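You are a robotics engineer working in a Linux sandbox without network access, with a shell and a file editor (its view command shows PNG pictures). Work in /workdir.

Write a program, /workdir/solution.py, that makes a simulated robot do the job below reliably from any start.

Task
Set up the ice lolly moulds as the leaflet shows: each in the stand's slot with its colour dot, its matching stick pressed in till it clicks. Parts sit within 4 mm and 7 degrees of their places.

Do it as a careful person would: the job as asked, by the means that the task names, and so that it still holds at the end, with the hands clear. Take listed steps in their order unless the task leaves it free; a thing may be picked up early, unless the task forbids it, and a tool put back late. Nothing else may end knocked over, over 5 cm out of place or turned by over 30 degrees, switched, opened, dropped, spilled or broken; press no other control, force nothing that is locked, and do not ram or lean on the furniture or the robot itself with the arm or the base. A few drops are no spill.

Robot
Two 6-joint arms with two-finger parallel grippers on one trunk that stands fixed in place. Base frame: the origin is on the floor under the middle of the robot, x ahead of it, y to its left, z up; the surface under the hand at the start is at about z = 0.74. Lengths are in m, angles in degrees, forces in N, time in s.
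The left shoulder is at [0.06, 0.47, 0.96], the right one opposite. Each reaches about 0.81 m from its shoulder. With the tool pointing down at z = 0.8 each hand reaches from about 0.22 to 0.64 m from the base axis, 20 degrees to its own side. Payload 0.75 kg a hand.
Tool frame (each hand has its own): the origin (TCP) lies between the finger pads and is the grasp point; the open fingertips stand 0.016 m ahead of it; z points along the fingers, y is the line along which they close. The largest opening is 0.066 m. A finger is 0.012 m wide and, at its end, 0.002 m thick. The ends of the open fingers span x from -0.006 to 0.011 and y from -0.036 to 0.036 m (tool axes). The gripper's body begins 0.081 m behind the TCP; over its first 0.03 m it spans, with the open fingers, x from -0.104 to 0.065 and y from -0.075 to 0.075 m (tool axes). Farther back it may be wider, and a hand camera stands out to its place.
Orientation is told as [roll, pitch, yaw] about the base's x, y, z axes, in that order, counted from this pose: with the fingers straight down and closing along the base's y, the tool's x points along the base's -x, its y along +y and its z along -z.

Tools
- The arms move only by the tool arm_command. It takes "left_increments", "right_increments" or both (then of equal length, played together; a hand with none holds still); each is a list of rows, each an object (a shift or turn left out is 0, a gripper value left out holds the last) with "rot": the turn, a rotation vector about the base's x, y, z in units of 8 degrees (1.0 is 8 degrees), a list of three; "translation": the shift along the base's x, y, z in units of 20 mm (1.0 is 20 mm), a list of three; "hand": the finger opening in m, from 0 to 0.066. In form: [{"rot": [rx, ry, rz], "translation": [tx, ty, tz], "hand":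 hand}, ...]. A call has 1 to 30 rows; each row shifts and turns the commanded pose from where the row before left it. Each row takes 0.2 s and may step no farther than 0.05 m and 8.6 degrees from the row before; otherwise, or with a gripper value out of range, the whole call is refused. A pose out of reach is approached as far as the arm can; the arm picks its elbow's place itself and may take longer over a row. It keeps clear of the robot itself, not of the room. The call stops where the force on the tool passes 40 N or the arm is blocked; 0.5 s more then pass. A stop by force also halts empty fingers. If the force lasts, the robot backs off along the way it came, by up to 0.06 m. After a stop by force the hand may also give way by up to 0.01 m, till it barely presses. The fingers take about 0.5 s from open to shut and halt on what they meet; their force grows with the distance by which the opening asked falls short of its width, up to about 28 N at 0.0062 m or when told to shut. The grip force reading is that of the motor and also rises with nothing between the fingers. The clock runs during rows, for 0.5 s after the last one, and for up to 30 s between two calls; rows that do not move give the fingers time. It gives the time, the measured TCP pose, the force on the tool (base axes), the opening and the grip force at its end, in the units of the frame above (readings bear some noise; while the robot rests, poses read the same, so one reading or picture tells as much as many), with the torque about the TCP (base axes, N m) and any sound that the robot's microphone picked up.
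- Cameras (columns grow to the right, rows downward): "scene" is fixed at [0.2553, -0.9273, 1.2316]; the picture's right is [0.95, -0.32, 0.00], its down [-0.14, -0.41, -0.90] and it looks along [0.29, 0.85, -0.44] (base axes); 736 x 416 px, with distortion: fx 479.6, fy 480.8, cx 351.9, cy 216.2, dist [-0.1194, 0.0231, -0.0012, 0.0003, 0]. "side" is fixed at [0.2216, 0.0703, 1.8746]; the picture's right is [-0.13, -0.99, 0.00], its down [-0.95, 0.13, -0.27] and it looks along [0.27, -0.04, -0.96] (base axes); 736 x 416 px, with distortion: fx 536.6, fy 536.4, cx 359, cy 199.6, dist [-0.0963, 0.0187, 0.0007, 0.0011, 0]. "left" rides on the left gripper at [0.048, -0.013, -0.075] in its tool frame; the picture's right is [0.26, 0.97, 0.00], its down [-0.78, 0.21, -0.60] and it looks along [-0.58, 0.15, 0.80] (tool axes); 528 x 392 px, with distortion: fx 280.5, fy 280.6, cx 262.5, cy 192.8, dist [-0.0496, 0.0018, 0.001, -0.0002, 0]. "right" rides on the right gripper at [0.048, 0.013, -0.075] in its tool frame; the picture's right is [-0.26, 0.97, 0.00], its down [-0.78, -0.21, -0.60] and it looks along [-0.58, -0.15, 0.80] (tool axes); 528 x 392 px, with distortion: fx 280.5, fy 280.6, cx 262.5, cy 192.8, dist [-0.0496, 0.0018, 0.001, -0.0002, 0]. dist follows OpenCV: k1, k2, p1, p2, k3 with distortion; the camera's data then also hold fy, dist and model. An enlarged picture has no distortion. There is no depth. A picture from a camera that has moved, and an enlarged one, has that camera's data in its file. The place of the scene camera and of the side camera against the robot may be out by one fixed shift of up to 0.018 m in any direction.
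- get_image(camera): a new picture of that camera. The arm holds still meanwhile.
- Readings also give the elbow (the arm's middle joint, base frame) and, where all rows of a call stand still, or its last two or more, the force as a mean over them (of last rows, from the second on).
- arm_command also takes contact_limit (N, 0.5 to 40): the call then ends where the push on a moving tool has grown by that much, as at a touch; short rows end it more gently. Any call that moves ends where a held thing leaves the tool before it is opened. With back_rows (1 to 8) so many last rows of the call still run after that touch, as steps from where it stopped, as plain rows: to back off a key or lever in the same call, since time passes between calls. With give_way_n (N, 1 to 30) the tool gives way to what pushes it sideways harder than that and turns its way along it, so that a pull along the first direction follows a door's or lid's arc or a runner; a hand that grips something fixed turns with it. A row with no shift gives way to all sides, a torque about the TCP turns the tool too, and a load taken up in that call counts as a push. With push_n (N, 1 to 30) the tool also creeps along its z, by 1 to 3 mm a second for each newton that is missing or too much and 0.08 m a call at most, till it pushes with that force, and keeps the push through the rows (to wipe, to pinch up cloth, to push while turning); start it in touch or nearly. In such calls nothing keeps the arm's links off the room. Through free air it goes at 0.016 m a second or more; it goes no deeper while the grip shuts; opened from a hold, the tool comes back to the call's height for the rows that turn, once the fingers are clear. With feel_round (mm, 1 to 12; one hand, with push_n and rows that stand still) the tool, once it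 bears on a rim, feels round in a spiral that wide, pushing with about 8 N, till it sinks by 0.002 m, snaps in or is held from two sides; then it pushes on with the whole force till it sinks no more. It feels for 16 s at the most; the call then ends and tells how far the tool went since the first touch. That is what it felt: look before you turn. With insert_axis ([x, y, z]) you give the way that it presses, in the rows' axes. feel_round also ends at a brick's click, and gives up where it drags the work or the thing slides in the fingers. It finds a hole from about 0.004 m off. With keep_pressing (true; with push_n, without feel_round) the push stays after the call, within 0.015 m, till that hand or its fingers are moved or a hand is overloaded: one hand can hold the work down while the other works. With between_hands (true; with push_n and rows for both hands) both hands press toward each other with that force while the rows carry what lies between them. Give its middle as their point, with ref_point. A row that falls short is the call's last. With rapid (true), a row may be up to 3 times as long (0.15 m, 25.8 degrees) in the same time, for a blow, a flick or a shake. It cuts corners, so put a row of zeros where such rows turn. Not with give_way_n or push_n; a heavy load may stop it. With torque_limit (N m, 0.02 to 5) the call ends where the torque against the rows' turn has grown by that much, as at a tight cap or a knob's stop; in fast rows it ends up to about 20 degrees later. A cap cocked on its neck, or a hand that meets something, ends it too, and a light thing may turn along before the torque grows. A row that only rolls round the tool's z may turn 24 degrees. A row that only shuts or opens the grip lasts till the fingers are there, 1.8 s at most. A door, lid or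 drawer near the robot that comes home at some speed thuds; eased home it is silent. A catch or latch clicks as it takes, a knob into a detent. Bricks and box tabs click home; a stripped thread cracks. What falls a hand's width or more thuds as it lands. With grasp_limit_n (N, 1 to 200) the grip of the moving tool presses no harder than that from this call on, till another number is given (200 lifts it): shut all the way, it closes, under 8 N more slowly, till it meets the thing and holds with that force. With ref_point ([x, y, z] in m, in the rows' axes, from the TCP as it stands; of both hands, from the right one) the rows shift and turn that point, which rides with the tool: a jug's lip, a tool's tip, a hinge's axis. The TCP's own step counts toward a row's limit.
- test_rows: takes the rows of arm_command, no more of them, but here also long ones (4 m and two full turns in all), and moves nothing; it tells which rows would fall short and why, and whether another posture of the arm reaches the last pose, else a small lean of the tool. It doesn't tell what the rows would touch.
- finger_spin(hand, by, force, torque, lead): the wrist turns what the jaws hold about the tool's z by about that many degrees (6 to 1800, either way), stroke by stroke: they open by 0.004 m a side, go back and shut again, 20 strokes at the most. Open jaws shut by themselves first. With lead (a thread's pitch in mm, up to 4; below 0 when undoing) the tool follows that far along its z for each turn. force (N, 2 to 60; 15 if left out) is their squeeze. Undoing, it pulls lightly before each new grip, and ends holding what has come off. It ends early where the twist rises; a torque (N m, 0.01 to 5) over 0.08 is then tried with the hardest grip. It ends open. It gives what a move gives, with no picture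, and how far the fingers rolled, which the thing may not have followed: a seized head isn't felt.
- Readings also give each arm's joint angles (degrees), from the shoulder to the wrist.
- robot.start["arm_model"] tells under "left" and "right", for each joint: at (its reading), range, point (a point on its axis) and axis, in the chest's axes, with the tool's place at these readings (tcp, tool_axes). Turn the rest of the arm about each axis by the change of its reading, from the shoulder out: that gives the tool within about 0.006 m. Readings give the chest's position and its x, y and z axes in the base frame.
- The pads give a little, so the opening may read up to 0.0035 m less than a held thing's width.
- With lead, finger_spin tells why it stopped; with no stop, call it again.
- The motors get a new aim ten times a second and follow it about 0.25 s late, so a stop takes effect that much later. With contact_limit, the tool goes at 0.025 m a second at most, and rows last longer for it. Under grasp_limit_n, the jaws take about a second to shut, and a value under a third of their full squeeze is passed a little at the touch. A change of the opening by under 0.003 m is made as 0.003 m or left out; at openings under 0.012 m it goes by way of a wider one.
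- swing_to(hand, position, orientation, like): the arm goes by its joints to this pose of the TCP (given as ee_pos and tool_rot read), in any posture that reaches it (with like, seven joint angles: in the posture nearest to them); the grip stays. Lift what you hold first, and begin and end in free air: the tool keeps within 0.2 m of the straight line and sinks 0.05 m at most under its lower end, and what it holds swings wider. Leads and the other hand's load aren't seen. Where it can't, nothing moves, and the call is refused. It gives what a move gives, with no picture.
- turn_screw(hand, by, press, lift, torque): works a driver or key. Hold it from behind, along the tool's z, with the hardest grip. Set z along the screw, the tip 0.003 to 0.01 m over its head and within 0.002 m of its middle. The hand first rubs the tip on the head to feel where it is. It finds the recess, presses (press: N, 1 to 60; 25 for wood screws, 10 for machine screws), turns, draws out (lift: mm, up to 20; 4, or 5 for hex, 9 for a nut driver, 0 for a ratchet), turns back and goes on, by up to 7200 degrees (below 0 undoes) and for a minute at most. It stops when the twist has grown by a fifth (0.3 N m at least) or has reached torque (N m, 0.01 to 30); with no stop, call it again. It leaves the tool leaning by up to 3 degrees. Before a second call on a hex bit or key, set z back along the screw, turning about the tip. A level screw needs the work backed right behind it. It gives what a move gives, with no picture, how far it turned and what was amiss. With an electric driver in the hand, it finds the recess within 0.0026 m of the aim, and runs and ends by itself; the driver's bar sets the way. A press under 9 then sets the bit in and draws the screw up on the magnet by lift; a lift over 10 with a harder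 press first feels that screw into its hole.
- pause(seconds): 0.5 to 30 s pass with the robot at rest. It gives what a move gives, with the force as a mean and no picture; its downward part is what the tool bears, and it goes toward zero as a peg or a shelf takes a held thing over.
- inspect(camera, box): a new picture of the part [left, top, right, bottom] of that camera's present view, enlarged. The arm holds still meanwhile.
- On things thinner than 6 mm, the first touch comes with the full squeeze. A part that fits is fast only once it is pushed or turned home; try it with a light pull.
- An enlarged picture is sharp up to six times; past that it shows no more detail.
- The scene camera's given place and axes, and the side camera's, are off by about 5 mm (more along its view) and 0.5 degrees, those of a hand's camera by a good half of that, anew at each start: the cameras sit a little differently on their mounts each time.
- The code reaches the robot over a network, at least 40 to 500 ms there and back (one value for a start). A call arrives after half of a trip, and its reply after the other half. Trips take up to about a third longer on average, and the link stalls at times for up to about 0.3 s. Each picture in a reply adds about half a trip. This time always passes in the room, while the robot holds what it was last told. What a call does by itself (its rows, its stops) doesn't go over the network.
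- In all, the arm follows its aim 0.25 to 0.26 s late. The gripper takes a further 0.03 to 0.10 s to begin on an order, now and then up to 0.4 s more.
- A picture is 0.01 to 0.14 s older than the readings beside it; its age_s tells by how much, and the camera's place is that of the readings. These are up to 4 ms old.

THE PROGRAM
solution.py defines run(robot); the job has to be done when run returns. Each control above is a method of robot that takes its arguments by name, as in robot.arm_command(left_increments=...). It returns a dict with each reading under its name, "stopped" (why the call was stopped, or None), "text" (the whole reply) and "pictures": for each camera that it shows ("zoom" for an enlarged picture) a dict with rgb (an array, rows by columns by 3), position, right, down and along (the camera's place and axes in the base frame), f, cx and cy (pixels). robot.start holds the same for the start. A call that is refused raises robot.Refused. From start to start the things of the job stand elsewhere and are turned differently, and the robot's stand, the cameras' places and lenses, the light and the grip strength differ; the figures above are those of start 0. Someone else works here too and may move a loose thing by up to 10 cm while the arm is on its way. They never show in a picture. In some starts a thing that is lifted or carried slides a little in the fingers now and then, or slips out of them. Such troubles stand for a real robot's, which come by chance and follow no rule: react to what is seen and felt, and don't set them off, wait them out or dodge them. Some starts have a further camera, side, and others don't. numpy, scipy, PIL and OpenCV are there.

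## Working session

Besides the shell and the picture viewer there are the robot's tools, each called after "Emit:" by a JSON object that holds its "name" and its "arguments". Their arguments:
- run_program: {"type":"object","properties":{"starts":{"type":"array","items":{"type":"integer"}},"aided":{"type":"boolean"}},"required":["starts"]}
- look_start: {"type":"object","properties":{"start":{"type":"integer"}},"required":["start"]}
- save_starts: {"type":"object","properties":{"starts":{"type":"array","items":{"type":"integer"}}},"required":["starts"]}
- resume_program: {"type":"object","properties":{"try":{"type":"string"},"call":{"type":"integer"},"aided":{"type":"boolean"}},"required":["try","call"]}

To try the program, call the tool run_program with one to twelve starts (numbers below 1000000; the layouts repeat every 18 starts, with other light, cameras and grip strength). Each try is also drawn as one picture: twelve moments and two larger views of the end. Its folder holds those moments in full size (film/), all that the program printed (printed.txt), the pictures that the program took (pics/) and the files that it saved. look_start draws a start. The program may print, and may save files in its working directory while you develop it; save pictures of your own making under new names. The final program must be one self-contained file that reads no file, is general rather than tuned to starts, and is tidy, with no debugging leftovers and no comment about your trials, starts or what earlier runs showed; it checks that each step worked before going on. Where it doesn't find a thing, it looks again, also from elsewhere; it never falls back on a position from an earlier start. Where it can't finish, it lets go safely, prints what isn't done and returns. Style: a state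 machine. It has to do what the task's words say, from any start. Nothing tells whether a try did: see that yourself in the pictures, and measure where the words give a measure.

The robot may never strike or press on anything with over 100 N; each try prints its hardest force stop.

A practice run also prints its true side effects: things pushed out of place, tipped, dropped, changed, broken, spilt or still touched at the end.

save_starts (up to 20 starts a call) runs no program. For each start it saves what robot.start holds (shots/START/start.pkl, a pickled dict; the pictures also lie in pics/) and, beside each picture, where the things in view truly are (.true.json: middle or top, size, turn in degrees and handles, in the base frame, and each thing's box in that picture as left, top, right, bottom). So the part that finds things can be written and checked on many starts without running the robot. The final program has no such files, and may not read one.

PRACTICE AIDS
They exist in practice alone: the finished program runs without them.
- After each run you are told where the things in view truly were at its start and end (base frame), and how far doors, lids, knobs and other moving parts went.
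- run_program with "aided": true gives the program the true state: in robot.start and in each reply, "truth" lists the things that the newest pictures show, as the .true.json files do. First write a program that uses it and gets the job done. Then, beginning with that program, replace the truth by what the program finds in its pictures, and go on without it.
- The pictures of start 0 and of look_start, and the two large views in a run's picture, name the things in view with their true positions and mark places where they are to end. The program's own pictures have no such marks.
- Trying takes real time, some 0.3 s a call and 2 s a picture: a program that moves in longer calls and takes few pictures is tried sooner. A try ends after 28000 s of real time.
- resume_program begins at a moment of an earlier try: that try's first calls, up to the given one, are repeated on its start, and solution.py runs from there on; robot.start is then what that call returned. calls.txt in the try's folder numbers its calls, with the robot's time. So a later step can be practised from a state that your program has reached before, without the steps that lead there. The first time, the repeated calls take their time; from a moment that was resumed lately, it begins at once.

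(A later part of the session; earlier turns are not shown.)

View /workdir/pics/x.png

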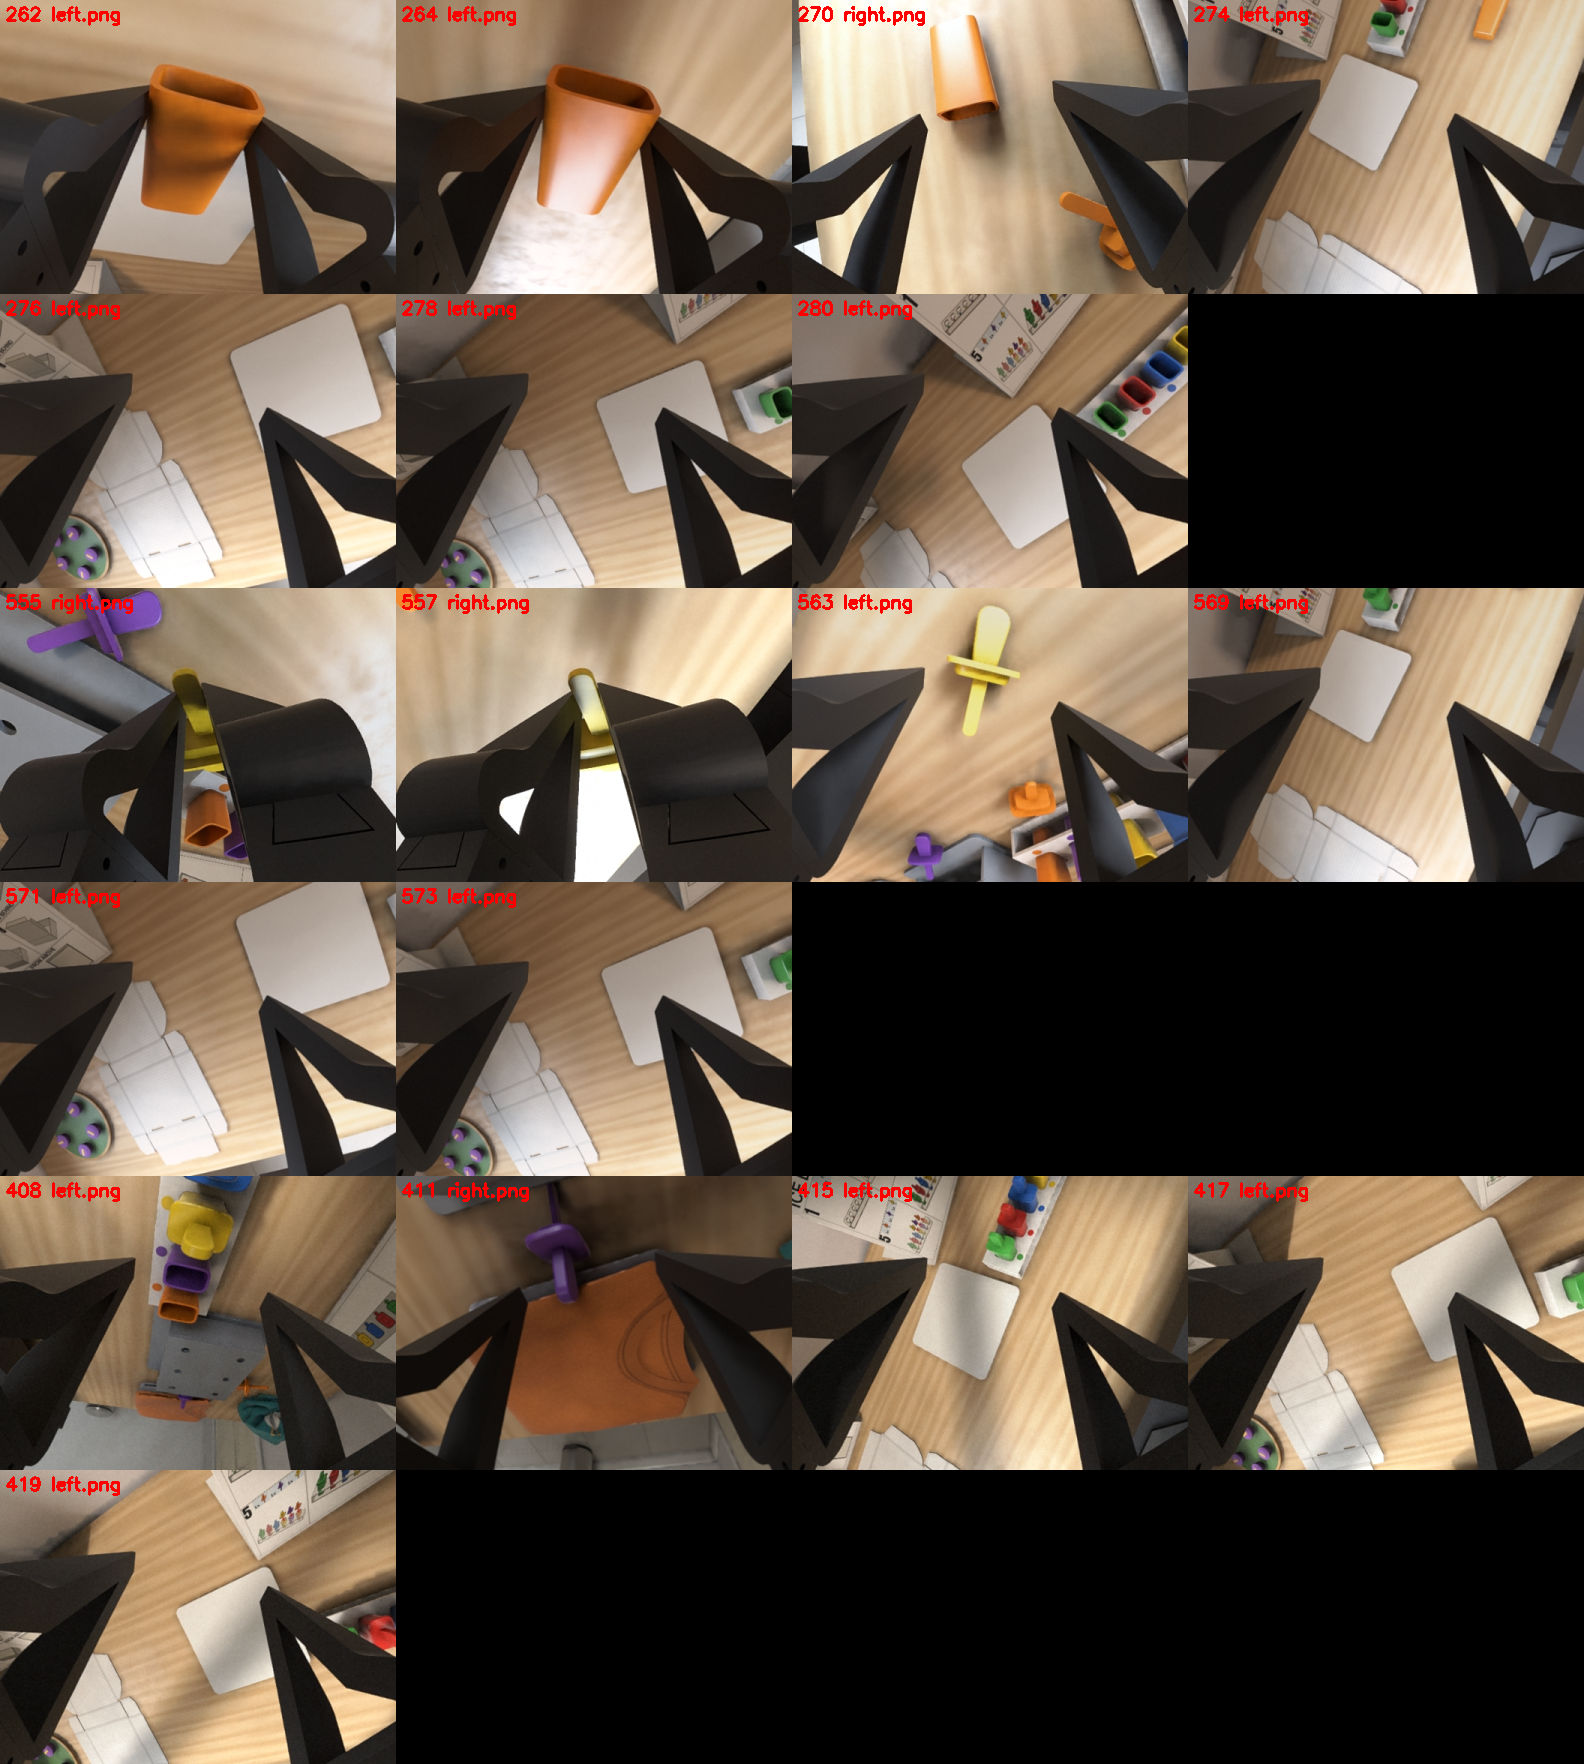

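Emit:
{"name": "run_program", "arguments": {"starts": [240,241,3000,4011,5017,7004,90003,123448]}}

```text
start 240: the program ran to its end; ended at 962 s after 576 calls; force stops 0; side effects: none; picture: runs/042_start240/film.png
truly, at the start (base frame, m): lolly stand middle [0.486, 0.054, 0.762], turned -90.0 degrees; red lolly mould middle [0.477, 0.371, 0.785], turned -45.0 degrees; orange lolly mould middle [0.419, 0.51, 0.777], turned 112.0 degrees; yellow lolly mould middle [0.457, 0.296, 0.785], turned 115.0 degrees; green lolly mould middle [0.689, 0.483, 0.754], turned 53.0 degrees; blue lolly mould middle [0.748, 0.407, 0.777], turned -39.0 degrees; purple lolly mould middle [0.534, 0.264, 0.785], turned -122.0 degrees; red lolly stick middle [0.577, -0.039, 0.76], turned 158.0 degrees; orange lolly stick middle [0.402, -0.303, 0.76], turned -135.0 degrees; yellow lolly stick middle [0.558, -0.399, 0.76], turned -25.0 degrees; green lolly stick middle [0.383, -0.112, 0.76], turned 157.0 degrees; blue lolly stick middle [0.441, -0.195, 0.768], turned 4.0 degrees; purple lolly stick middle [0.638, -0.336, 0.768], turned -124.0 degrees; grey drainer middle [0.535, -0.246, 0.771], turned -90.0 degrees; square white board middle [0.545, 0.35, 0.744], turned -90.0 degrees; folded orange t-shirt middle [0.505, -0.525, 0.771], turned -89.0 degrees
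truly, at the end (base frame, m): lolly stand middle [0.486, 0.054, 0.762], turned -90.0 degrees; red lolly mould middle [0.486, 0.131, 0.784], turned -91.0 degrees; orange lolly mould middle [0.486, -0.075, 0.784], turned 90.0 degrees; yellow lolly mould middle [0.486, 0.027, 0.784], turned 90.0 degrees; green lolly mould middle [0.487, 0.184, 0.784], turned -91.0 degrees; blue lolly mould middle [0.486, 0.079, 0.784], turned -90.0 degrees; purple lolly mould middle [0.485, -0.025, 0.784], turned -90.0 degrees; red lolly stick middle [0.486, 0.131, 0.817], turned -90.0 degrees; orange lolly stick middle [0.486, -0.075, 0.817], turned 89.0 degrees; yellow lolly stick middle [0.486, 0.027, 0.817], turned -91.0 degrees; green lolly stick middle [0.487, 0.184, 0.817], turned -91.0 degrees; blue lolly stick middle [0.486, 0.079, 0.817], turned -89.0 degrees; purple lolly stick middle [0.485, -0.025, 0.817], turned 89.0 degrees; folded orange t-shirt middle [0.505, -0.525, 0.771], turned -89.0 degrees; folded grey t-shirt middle [0.515, -0.521, 0.75], turned -92.0 degrees; square white board middle [0.545, 0.35, 0.744], turned -90.0 degrees
truly, parts that move: white cake box right side turns from 90 (shut) to 0 (open) degrees: -0 at the start, -0 to -0 on the way, -0 at the end; white cake box right front ear turns from 90 (shut) to 0 (open) degrees: -0 at the start, -0 to -0 on the way, -0 at the end; white cake box right lid wing turns from 90 (shut) to 0 (open) degrees: 0 at the start, 0 to 0 on the way, 0 at the end; white cake box right back ear turns from 90 (shut) to 0 (open) degrees: 0 at the start, 0 to 0 on the way, 0 at the end
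All six moulds and sticks are in place.

start 241: the program ran to its end; ended at 1039 s after 614 calls; force stops 0; side effects: none; picture: runs/042_start241/film.png
truly, at the start (base frame, m): lolly stand middle [0.494, 0.046, 0.762], turned -88.0 degrees; red lolly mould middle [0.615, 0.585, 0.777], turned -120.0 degrees; orange lolly mould middle [0.606, 0.342, 0.785], turned -124.0 degrees; yellow lolly mould middle [0.38, 0.459, 0.777], turned -48.0 degrees; green lolly mould middle [0.646, 0.511, 0.754], turned 83.0 degrees; blue lolly mould middle [0.55, 0.254, 0.785], turned 96.0 degrees; purple lolly mould middle [0.386, 0.28, 0.754], turned 0.0 degrees; red lolly stick middle [0.638, -0.294, 0.768], turned -121.0 degrees; orange lolly stick middle [0.421, -0.19, 0.76], turned 174.0 degrees; yellow lolly stick middle [0.421, -0.302, 0.76], turned 163.0 degrees; green lolly stick middle [0.595, -0.096, 0.759], turned -80.0 degrees; blue lolly stick middle [0.558, -0.383, 0.764], turned -158.0 degrees; purple lolly stick middle [0.578, 0.032, 0.76], turned 151.0 degrees; grey drainer middle [0.545, -0.25, 0.771], turned -90.0 degrees; square white board middle [0.545, 0.35, 0.744], turned -90.0 degrees
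truly, at the end (base frame, m): lolly stand middle [0.493, 0.045, 0.762], turned -87.0 degrees; red lolly mould middle [0.489, 0.123, 0.784], turned 93.0 degrees; orange lolly mould middle [0.499, -0.084, 0.784], turned -87.0 degrees; yellow lolly mould middle [0.493, 0.019, 0.784], turned 93.0 degrees; green lolly mould middle [0.488, 0.175, 0.784], turned -87.0 degrees; blue lolly mould middle [0.492, 0.071, 0.784], turned 92.0 degrees; purple lolly mould middle [0.497, -0.032, 0.784], turned 93.0 degrees; red lolly stick middle [0.489, 0.123, 0.817], turned 93.0 degrees; orange lolly stick middle [0.499, -0.084, 0.817], turned 92.0 degrees; yellow lolly stick middle [0.493, 0.019, 0.817], turned -87.0 degrees; green lolly stick middle [0.488, 0.175, 0.817], turned -88.0 degrees; blue lolly stick middle [0.492, 0.071, 0.817], turned -89.0 degrees; purple lolly stick middle [0.497, -0.032, 0.817], turned -87.0 degrees; folded orange t-shirt middle [0.505, -0.524, 0.771], turned -89.0 degrees; folded grey t-shirt middle [0.515, -0.52, 0.75], turned -91.0 degrees; square white board middle [0.545, 0.35, 0.744], turned -90.0 degrees
truly, parts that move: white cake box right side turns from 90 (shut) to 0 (open) degrees: -0 at the start, -0 to -0 on the way, -0 at the end; white cake box right front ear turns from 90 (shut) to 0 (open) degrees: -0 at the start, -0 to -0 on the way, -0 at the end; white cake box right lid wing turns from 90 (shut) to 0 (open) degrees: 0 at the start, 0 to 0 on the way, 0 at the end; white cake box right back ear turns from 90 (shut) to 0 (open) degrees: 0 at the start, 0 to 0 on the way, 0 at the end; white cake box lid turns from 90 (shut) to 0 (open) degrees: 0 at the start, 0 to 0 on the way, 0 at the end
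All six moulds and sticks are in place.

start 3000: the program ran to its end; ended at 1227 s after 692 calls; force stops 0; side effects: none; picture: runs/042_start3000/film.png
truly, at the start (base frame, m): lolly stand middle [0.551, 0.01, 0.762], turned -90.0 degrees; red lolly mould middle [0.626, 0.394, 0.785], turned 108.0 degrees; orange lolly mould middle [0.429, 0.328, 0.754], turned -6.0 degrees; yellow lolly mould middle [0.533, 0.335, 0.785], turned -87.0 degrees; green lolly mould middle [0.524, 0.273, 0.785], turned -24.0 degrees; blue lolly mould middle [0.751, 0.326, 0.754], turned 170.0 degrees; purple lolly mould middle [0.593, 0.217, 0.785], turned -7.0 degrees; red lolly stick middle [0.457, -0.384, 0.76], turned -175.0 degrees; orange lolly stick middle [0.453, -0.071, 0.76], turned -34.0 degrees; yellow lolly stick middle [0.447, -0.195, 0.76], turned 50.0 degrees; green lolly stick middle [0.704, -0.128, 0.76], turned -170.0 degrees; blue lolly stick middle [0.692, -0.345, 0.768], turned -159.0 degrees; purple lolly stick middle [0.454, -0.285, 0.76], turned 137.0 degrees; white cake box front wall middle [0.313, 0.76, 0.741], turned to -0.0 degrees (shut 90.0, open 0.0); white cake box wall top middle [0.285, 0.76, 0.741], turned to -0.0 degrees (shut 90.0, open 0.0); white cake box inner wall middle [0.258, 0.76, 0.741], turned to -0.0 degrees (shut 90.0, open 0.0)
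truly, at the end (base frame, m): lolly stand middle [0.551, 0.011, 0.762], turned -91.0 degrees; red lolly mould middle [0.553, 0.088, 0.784], turned 89.0 degrees; orange lolly mould middle [0.55, -0.119, 0.784], turned -91.0 degrees; yellow lolly mould middle [0.552, -0.015, 0.784], turned -91.0 degrees; green lolly mould middle [0.554, 0.141, 0.784], turned -91.0 degrees; blue lolly mould middle [0.553, 0.036, 0.784], turned 89.0 degrees; purple lolly mould middle [0.551, -0.068, 0.784], turned -91.0 degrees; red lolly stick middle [0.553, 0.088, 0.817], turned 89.0 degrees; orange lolly stick middle [0.55, -0.119, 0.817], turned 89.0 degrees; yellow lolly stick middle [0.552, -0.015, 0.817], turned 89.0 degrees; green lolly stick middle [0.554, 0.141, 0.817], turned 90.0 degrees; blue lolly stick middle [0.553, 0.036, 0.817], turned -91.0 degrees; purple lolly stick middle [0.551, -0.068, 0.817], turned -91.0 degrees; square white board middle [0.576, 0.32, 0.744], turned -96.0 degrees; white cake box right front ear middle [0.311, 0.649, 0.741], turned to -0.0 degrees (shut 90.0, open 0.0); folded orange t-shirt middle [0.555, -0.575, 0.771], turned -89.0 degrees
truly, parts that move: white cake box front wall turns from 90 (shut) to 0 (open) degrees: -0 at the start, -0 to -0 on the way, -0 at the end; white cake box wall top turns from 90 (shut) to 0 (open) degrees: -0 at the start, -0 to -0 on the way, -0 at the end; white cake box inner wall turns from 90 (shut) to 0 (open) degrees: -0 at the start, -0 to -0 on the way, -0 at the end; white cake box right front ear turns from 90 (shut) to 0 (open) degrees: -0 at the start, -0 to -0 on the way, -0 at the end; white cake box right side turns from 90 (shut) to 0 (open) degrees: -0 at the start, -0 to -0 on the way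, -0 at the end; white cake box right back ear turns from 90 (shut) to 0 (open) degrees: 0 at the start, 0 to 0 on the way, 0 at the end; white cake box right lid wing turns from 90 (shut) to 0 (open) degrees: 0 at the start, 0 to 0 on the way, 0 at the end
All six moulds and sticks are in place.

start 4011: the program ran to its end; ended at 1064 s after 559 calls; force stops 0; side effects: none; picture: runs/042_start4011/film.png
truly, at the start (base frame, m): lolly stand middle [0.478, 0.106, 0.762], turned -92.0 degrees; red lolly mould middle [0.403, 0.495, 0.777], turned -49.0 degrees; orange lolly mould middle [0.615, 0.474, 0.785], turned -176.0 degrees; yellow lolly mould middle [0.357, 0.323, 0.777], turned -139.0 degrees; green lolly mould middle [0.734, 0.552, 0.777], turned -133.0 degrees; blue lolly mould middle [0.476, 0.323, 0.785], turned 100.0 degrees; purple lolly mould middle [0.534, 0.502, 0.785], turned -160.0 degrees; red lolly stick middle [0.392, -0.176, 0.76], turned 95.0 degrees; orange lolly stick middle [0.673, -0.303, 0.759], turned -156.0 degrees; yellow lolly stick middle [0.413, -0.314, 0.76], turned 96.0 degrees; green lolly stick middle [0.68, -0.182, 0.76], turned -8.0 degrees; blue lolly stick middle [0.612, 0.124, 0.76], turned 37.0 degrees; purple lolly stick middle [0.523, -0.351, 0.77], turned -177.0 degrees; grey drainer middle [0.537, -0.201, 0.771], turned -93.0 degrees; square white board middle [0.545, 0.4, 0.744], turned -90.0 degrees
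truly, at the end (base frame, m): lolly stand middle [0.478, 0.106, 0.762], turned -92.0 degrees; red lolly mould middle [0.482, 0.183, 0.784], turned -92.0 degrees; orange lolly mould middle [0.473, -0.024, 0.784], turned 88.0 degrees; yellow lolly mould middle [0.477, 0.08, 0.784], turned 87.0 degrees; green lolly mould middle [0.483, 0.235, 0.784], turned 87.0 degrees; blue lolly mould middle [0.479, 0.131, 0.784], turned 88.0 degrees; purple lolly mould middle [0.474, 0.027, 0.784], turned 88.0 degrees; red lolly stick middle [0.482, 0.183, 0.817], turned -92.0 degrees; orange lolly stick middle [0.473, -0.024, 0.817], turned 88.0 degrees; yellow lolly stick middle [0.477, 0.08, 0.817], turned 87.0 degrees; green lolly stick middle [0.483, 0.235, 0.817], turned -93.0 degrees; blue lolly stick middle [0.479, 0.131, 0.817], turned -93.0 degrees; purple lolly stick middle [0.474, 0.027, 0.817], turned -92.0 degrees; folded orange t-shirt middle [0.505, -0.475, 0.771], turned -89.0 degrees; folded grey t-shirt middle [0.515, -0.471, 0.75], turned -91.0 degrees; square white board middle [0.545, 0.4, 0.744], turned -90.0 degrees
truly, parts that move: white cake box right lid wing turns from 90 (shut) to 0 (open) degrees: 0 at the start, 0 to 0 on the way, 0 at the end; white cake box right back ear turns from 90 (shut) to 0 (open) degrees: 0 at the start, 0 to 0 on the way, 0 at the end; white cake box lid flap turns from 90 (shut) to 0 (open) degrees: 0 at the start, 0 to 0 on the way, 0 at the end; white cake box right side turns from 90 (shut) to 0 (open) degrees: -0 at the start, -0 to -0 on the way, -0 at the end
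yellow stick, hand_over: it lies badly for the other hand
All six moulds and sticks are in place.

start 5017: the program ran to its end; ended at 1142 s after 625 calls; force stops 0; side effects: none; picture: runs/042_start5017/film.png
truly, at the start (base frame, m): lolly stand middle [0.474, 0.049, 0.762], turned -95.0 degrees; red lolly mould middle [0.36, 0.436, 0.754], turned 9.0 degrees; orange lolly mould middle [0.699, 0.437, 0.777], turned 10.0 degrees; yellow lolly mould middle [0.51, 0.252, 0.785], turned -90.0 degrees; green lolly mould middle [0.605, 0.254, 0.785], turned 112.0 degrees; blue lolly mould middle [0.553, 0.541, 0.777], turned 29.0 degrees; purple lolly mould middle [0.445, 0.286, 0.785], turned -141.0 degrees; red lolly stick middle [0.648, -0.361, 0.76], turned 50.0 degrees; orange lolly stick middle [0.644, -0.235, 0.759], turned -24.0 degrees; yellow lolly stick middle [0.413, -0.382, 0.759], turned 112.0 degrees; green lolly stick middle [0.377, -0.252, 0.76], turned 126.0 degrees; blue lolly stick middle [0.615, 0.036, 0.76], turned -15.0 degrees; purple lolly stick middle [0.579, -0.073, 0.76], turned 115.0 degrees; grey drainer middle [0.51, -0.259, 0.771], turned -94.0 degrees
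truly, at the end (base frame, m): lolly stand middle [0.473, 0.049, 0.762], turned -95.0 degrees; red lolly mould middle [0.479, 0.127, 0.784], turned 85.0 degrees; orange lolly mould middle [0.462, -0.08, 0.784], turned -95.0 degrees; yellow lolly mould middle [0.47, 0.024, 0.784], turned 85.0 degrees; green lolly mould middle [0.484, 0.179, 0.784], turned 85.0 degrees; blue lolly mould middle [0.474, 0.075, 0.784], turned -95.0 degrees; purple lolly mould middle [0.467, -0.028, 0.784], turned -96.0 degrees; red lolly stick middle [0.479, 0.127, 0.817], turned -95.0 degrees; orange lolly stick middle [0.462, -0.08, 0.817], turned 85.0 degrees; yellow lolly stick middle [0.47, 0.024, 0.817], turned -94.0 degrees; green lolly stick middle [0.484, 0.179, 0.817], turned -95.0 degrees; blue lolly stick middle [0.474, 0.075, 0.817], turned -96.0 degrees; purple lolly stick middle [0.467, -0.028, 0.817], turned -96.0 degrees; folded orange t-shirt middle [0.451, -0.53, 0.771], turned -93.0 degrees; folded grey t-shirt middle [0.461, -0.53, 0.75], turned -95.0 degrees; grey drainer middle [0.51, -0.259, 0.771], turned -94.0 degrees
truly, parts that move: white cake box right side turns from 90 (shut) to 0 (open) degrees: -0 at the start, -0 to -0 on the way, -0 at the end; white cake box right front ear turns from 90 (shut) to 0 (open) degrees: -0 at the start, -0 to -0 on the way, -0 at the end; white cake box right lid wing turns from 90 (shut) to 0 (open) degrees: 0 at the start, 0 to 0 on the way, 0 at the end; white cake box right back ear turns from 90 (shut) to 0 (open) degrees: 0 at the start, 0 to 0 on the way, 0 at the end
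red mould, approach: it does not lie as expected
All six moulds and sticks are in place.

start 7004: the program ran to its end; ended at 1042 s after 617 calls; force stops 0; side effects: none; picture: runs/042_start7004/film.png
truly, at the start (base frame, m): lolly stand middle [0.495, 0.05, 0.762], turned -90.0 degrees; red lolly mould middle [0.514, 0.304, 0.785], turned 66.0 degrees; orange lolly mould middle [0.307, 0.369, 0.777], turned -68.0 degrees; yellow lolly mould middle [0.596, 0.325, 0.785], turned 51.0 degrees; green lolly mould middle [0.635, 0.406, 0.785], turned 151.0 degrees; blue lolly mould middle [0.567, 0.546, 0.777], turned 99.0 degrees; purple lolly mould middle [0.568, 0.203, 0.777], turned -4.0 degrees; red lolly stick middle [0.688, -0.285, 0.76], turned -75.0 degrees; orange lolly stick middle [0.407, -0.284, 0.76], turned 139.0 degrees; yellow lolly stick middle [0.663, -0.383, 0.759], turned 168.0 degrees; green lolly stick middle [0.414, -0.196, 0.759], turned 0.0 degrees; blue lolly stick middle [0.628, -0.111, 0.759], turned -49.0 degrees; purple lolly stick middle [0.537, -0.389, 0.76], turned 171.0 degrees; grey drainer middle [0.542, -0.252, 0.771], turned -94.0 degrees; square white board middle [0.545, 0.35, 0.744], turned -90.0 degrees
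truly, at the end (base frame, m): lolly stand middle [0.495, 0.05, 0.762], turned -90.0 degrees; red lolly mould middle [0.494, 0.128, 0.784], turned -90.0 degrees; orange lolly mould middle [0.494, -0.08, 0.784], turned -89.0 degrees; yellow lolly mould middle [0.494, 0.024, 0.784], turned -90.0 degrees; green lolly mould middle [0.495, 0.18, 0.784], turned 91.0 degrees; blue lolly mould middle [0.494, 0.076, 0.784], turned -90.0 degrees; purple lolly mould middle [0.494, -0.029, 0.784], turned -90.0 degrees; red lolly stick middle [0.494, 0.128, 0.817], turned 90.0 degrees; orange lolly stick middle [0.494, -0.08, 0.817], turned -88.0 degrees; yellow lolly stick middle [0.494, 0.024, 0.817], turned -90.0 degrees; green lolly stick middle [0.495, 0.18, 0.817], turned -89.0 degrees; blue lolly stick middle [0.494, 0.076, 0.817], turned -89.0 degrees; purple lolly stick middle [0.494, -0.029, 0.817], turned 90.0 degrees; folded orange t-shirt middle [0.484, -0.523, 0.771], turned -92.0 degrees; folded grey t-shirt middle [0.494, -0.523, 0.75], turned -95.0 degrees; square white board middle [0.545, 0.35, 0.744], turned -90.0 degrees
truly, parts that move: white cake box right side turns from 90 (shut) to 0 (open) degrees: -0 at the start, -0 to -0 on the way, -0 at the end; white cake box right front ear turns from 90 (shut) to 0 (open) degrees: -0 at the start, -0 to -0 on the way, -0 at the end; white cake box right lid wing turns from 90 (shut) to 0 (open) degrees: 0 at the start, 0 to 0 on the way, 0 at the end; white cake box right back ear turns from 90 (shut) to 0 (open) degrees: 0 at the start, 0 to 0 on the way, 0 at the end
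purple mould, approach: it does not lie as expected
All six moulds and sticks are in place.

start 90003: the program ran to its end; ended at 1081 s after 652 calls; force stops 0; side effects: none; picture: runs/042_start90003/film.png
truly, at the start (base frame, m): lolly stand middle [0.495, 0.05, 0.762], turned -90.0 degrees; red lolly mould middle [0.439, 0.535, 0.777], turned 100.0 degrees; orange lolly mould middle [0.371, 0.342, 0.754], turned -162.0 degrees; yellow lolly mould middle [0.623, 0.359, 0.785], turned 107.0 degrees; green lolly mould middle [0.576, 0.211, 0.777], turned 105.0 degrees; blue lolly mould middle [0.689, 0.5, 0.777], turned -170.0 degrees; purple lolly mould middle [0.382, 0.259, 0.754], turned 172.0 degrees; red lolly stick middle [0.439, -0.188, 0.768], turned -110.0 degrees; orange lolly stick middle [0.438, -0.39, 0.758], turned 91.0 degrees; yellow lolly stick middle [0.578, -0.048, 0.767], turned -3.0 degrees; green lolly stick middle [0.652, -0.276, 0.768], turned -149.0 degrees; blue lolly stick middle [0.459, -0.258, 0.768], turned 31.0 degrees; purple lolly stick middle [0.521, -0.359, 0.803], turned -29.0 degrees; grey drainer middle [0.545, -0.25, 0.771], turned -90.0 degrees
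truly, at the end (base frame, m): lolly stand middle [0.495, 0.05, 0.762], turned -90.0 degrees; red lolly mould middle [0.495, 0.127, 0.784], turned -90.0 degrees; orange lolly mould middle [0.496, -0.079, 0.784], turned 90.0 degrees; yellow lolly mould middle [0.496, 0.024, 0.784], turned 90.0 degrees; green lolly mould middle [0.495, 0.181, 0.784], turned 90.0 degrees; blue lolly mould middle [0.495, 0.075, 0.784], turned 90.0 degrees; purple lolly mould middle [0.496, -0.028, 0.784], turned 90.0 degrees; red lolly stick middle [0.495, 0.127, 0.817], turned -90.0 degrees; orange lolly stick middle [0.496, -0.079, 0.817], turned 90.0 degrees; yellow lolly stick middle [0.496, 0.024, 0.817], turned -90.0 degrees; green lolly stick middle [0.495, 0.181, 0.817], turned 90.0 degrees; blue lolly stick middle [0.495, 0.075, 0.817], turned -89.0 degrees; purple lolly stick middle [0.496, -0.028, 0.817], turned 90.0 degrees; folded orange t-shirt middle [0.505, -0.525, 0.771], turned -89.0 degrees; folded grey t-shirt middle [0.515, -0.521, 0.75], turned -91.0 degrees; square white board middle [0.545, 0.35, 0.744], turned -90.0 degrees
truly, parts that move: white cake box right side turns from 90 (shut) to 0 (open) degrees: -0 at the start, -0 to -0 on the way, -0 at the end; white cake box right back ear turns from 90 (shut) to 0 (open) degrees: 0 at the start, 0 to 0 on the way, 0 at the end; white cake box right lid wing turns from 90 (shut) to 0 (open) degrees: 0 at the start, 0 to 0 on the way, 0 at the end
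All six moulds and sticks are in place.

start 123448: the program ran to its end; ended at 1714 s after 939 calls; force stops 0; side effects: none; picture: runs/042_start123448/film.png
truly, at the start (base frame, m): lolly stand middle [0.495, -0.05, 0.762], turned -90.0 degrees; red lolly mould middle [0.689, 0.254, 0.754], turned -27.0 degrees; orange lolly mould middle [0.593, 0.41, 0.777], turned 156.0 degrees; yellow lolly mould middle [0.555, 0.176, 0.785], turned -144.0 degrees; green lolly mould middle [0.545, 0.416, 0.762], turned -20.0 degrees; blue lolly mould middle [0.368, 0.158, 0.754], turned -159.0 degrees; purple lolly mould middle [0.372, 0.327, 0.754], turned -39.0 degrees; red lolly stick middle [0.399, -0.175, 0.76], turned -61.0 degrees; orange lolly stick middle [0.614, -0.128, 0.76], turned -9.0 degrees; yellow lolly stick middle [0.402, -0.273, 0.76], turned 127.0 degrees; green lolly stick middle [0.465, -0.503, 0.76], turned 155.0 degrees; blue lolly stick middle [0.618, -0.395, 0.768], turned -165.0 degrees; purple lolly stick middle [0.674, -0.339, 0.759], turned -165.0 degrees; grey drainer middle [0.545, -0.35, 0.771], turned -90.0 degrees; square white board middle [0.529, 0.247, 0.744], turned -91.0 degrees; lolly leaflet middle [0.784, -0.031, 0.873], turned -86.0 degrees
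truly, at the end (base frame, m): lolly stand middle [0.495, -0.05, 0.762], turned -91.0 degrees; red lolly mould middle [0.496, 0.029, 0.784], turned 89.0 degrees; orange lolly mould middle [0.493, -0.18, 0.784], turned 90.0 degrees; yellow lolly mould middle [0.494, -0.076, 0.784], turned -91.0 degrees; green lolly mould middle [0.496, 0.08, 0.784], turned -91.0 degrees; blue lolly mould middle [0.495, -0.024, 0.784], turned 89.0 degrees; purple lolly mould middle [0.493, -0.128, 0.784], turned -90.0 degrees; red lolly stick middle [0.496, 0.029, 0.817], turned -90.0 degrees; orange lolly stick middle [0.361, -0.001, 0.76], turned 60.0 degrees; yellow lolly stick middle [0.494, -0.076, 0.817], turned -90.0 degrees; green lolly stick middle [0.496, 0.08, 0.817], turned -90.0 degrees; blue lolly stick middle [0.495, -0.024, 0.817], turned -92.0 degrees; purple lolly stick middle [0.493, -0.128, 0.817], turned 89.0 degrees; grey drainer middle [0.545, -0.35, 0.771], turned -90.0 degrees; white cake box right side middle [0.368, 0.599, 0.741], turned to -0.0 degrees (shut 90.0, open 0.0); white cake box right front ear middle [0.261, 0.599, 0.741], turned to -0.0 degrees (shut 90.0, open 0.0)
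truly, parts that move: white cake box right lid wing turns from 90 (shut) to 0 (open) degrees: 0 at the start, 0 to 0 on the way, 0 at the end; white cake box right back ear turns from 90 (shut) to 0 (open) degrees: 0 at the start, 0 to 0 on the way, 0 at the end; white cake box right side turns from 90 (shut) to 0 (open) degrees: -0 at the start, -0 to -0 on the way, -0 at the end; white cake box right front ear turns from 90 (shut) to 0 (open) degrees: -0 at the start, -0 to -0 on the way, -0 at the end; white cake box lid turns from 90 (shut) to 0 (open) degrees: 0 at the start, 0 to 0 on the way, 0 at the end
yellow stick, approach: it does not lie as expected
yellow stick, search: it is not to be seen
orange stick, approach: it does not lie as expected
orange stick, choose: there is no way to take it
orange stick, approach: it does not lie as expected
orange stick, approach: it does not lie as expected
orange stick, approach: it does not lie as expected
orange stick, approach: it does not lie as expected
orange stick, search: it is not to be seen
Not done: orange stick
```

```bash
cd /workdir && grep -n pause runs/042_start123448/calls.txt | tr '\n' ';'; python - <<'EOF'
import glob,cv2,numpy as np
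run='042_start123448'
L=[l.split() for l in open(f'/workdir/runs/{run}/calls.txt')]
idx=[int(l[0]) for l in L if l[-1]=='get_image']; P=[int(l[0]) for l in L if l[-1]=='pause']
F=sorted(f for f in glob.glob(f'/workdir/runs/{run}/pics/*.png') if not f.split('/')[-1].startswith('000'))
out=[]
for p in P:
    k=max(i for i,c in enumerate(idx) if c<p)
    im=cv2.imread(F[k]); cv2.putText(im,f'{idx[k]} '+F[k].split('/')[-1],(5,20),0,.6,(0,0,255),2); out.append(im)
while len(out)%3: out.append(out[0]*0)
cv2.imwrite('/workdir/pics/x.png',np.vstack([np.hstack(out[i:i+3]) for i in range(0,len(out),3)]))
EOF
```

```text
469:469 824.5 s pause;514:514 909.9 s pause;631:631 1118.0 s pause;702:702 1258.5 s pause;742:742 1332.4 s pause;786:786 1413.7 s pause;830:830 1496.2 s pause;874:874 1578.1 s pause;924:924 1679.8 s pause;
```

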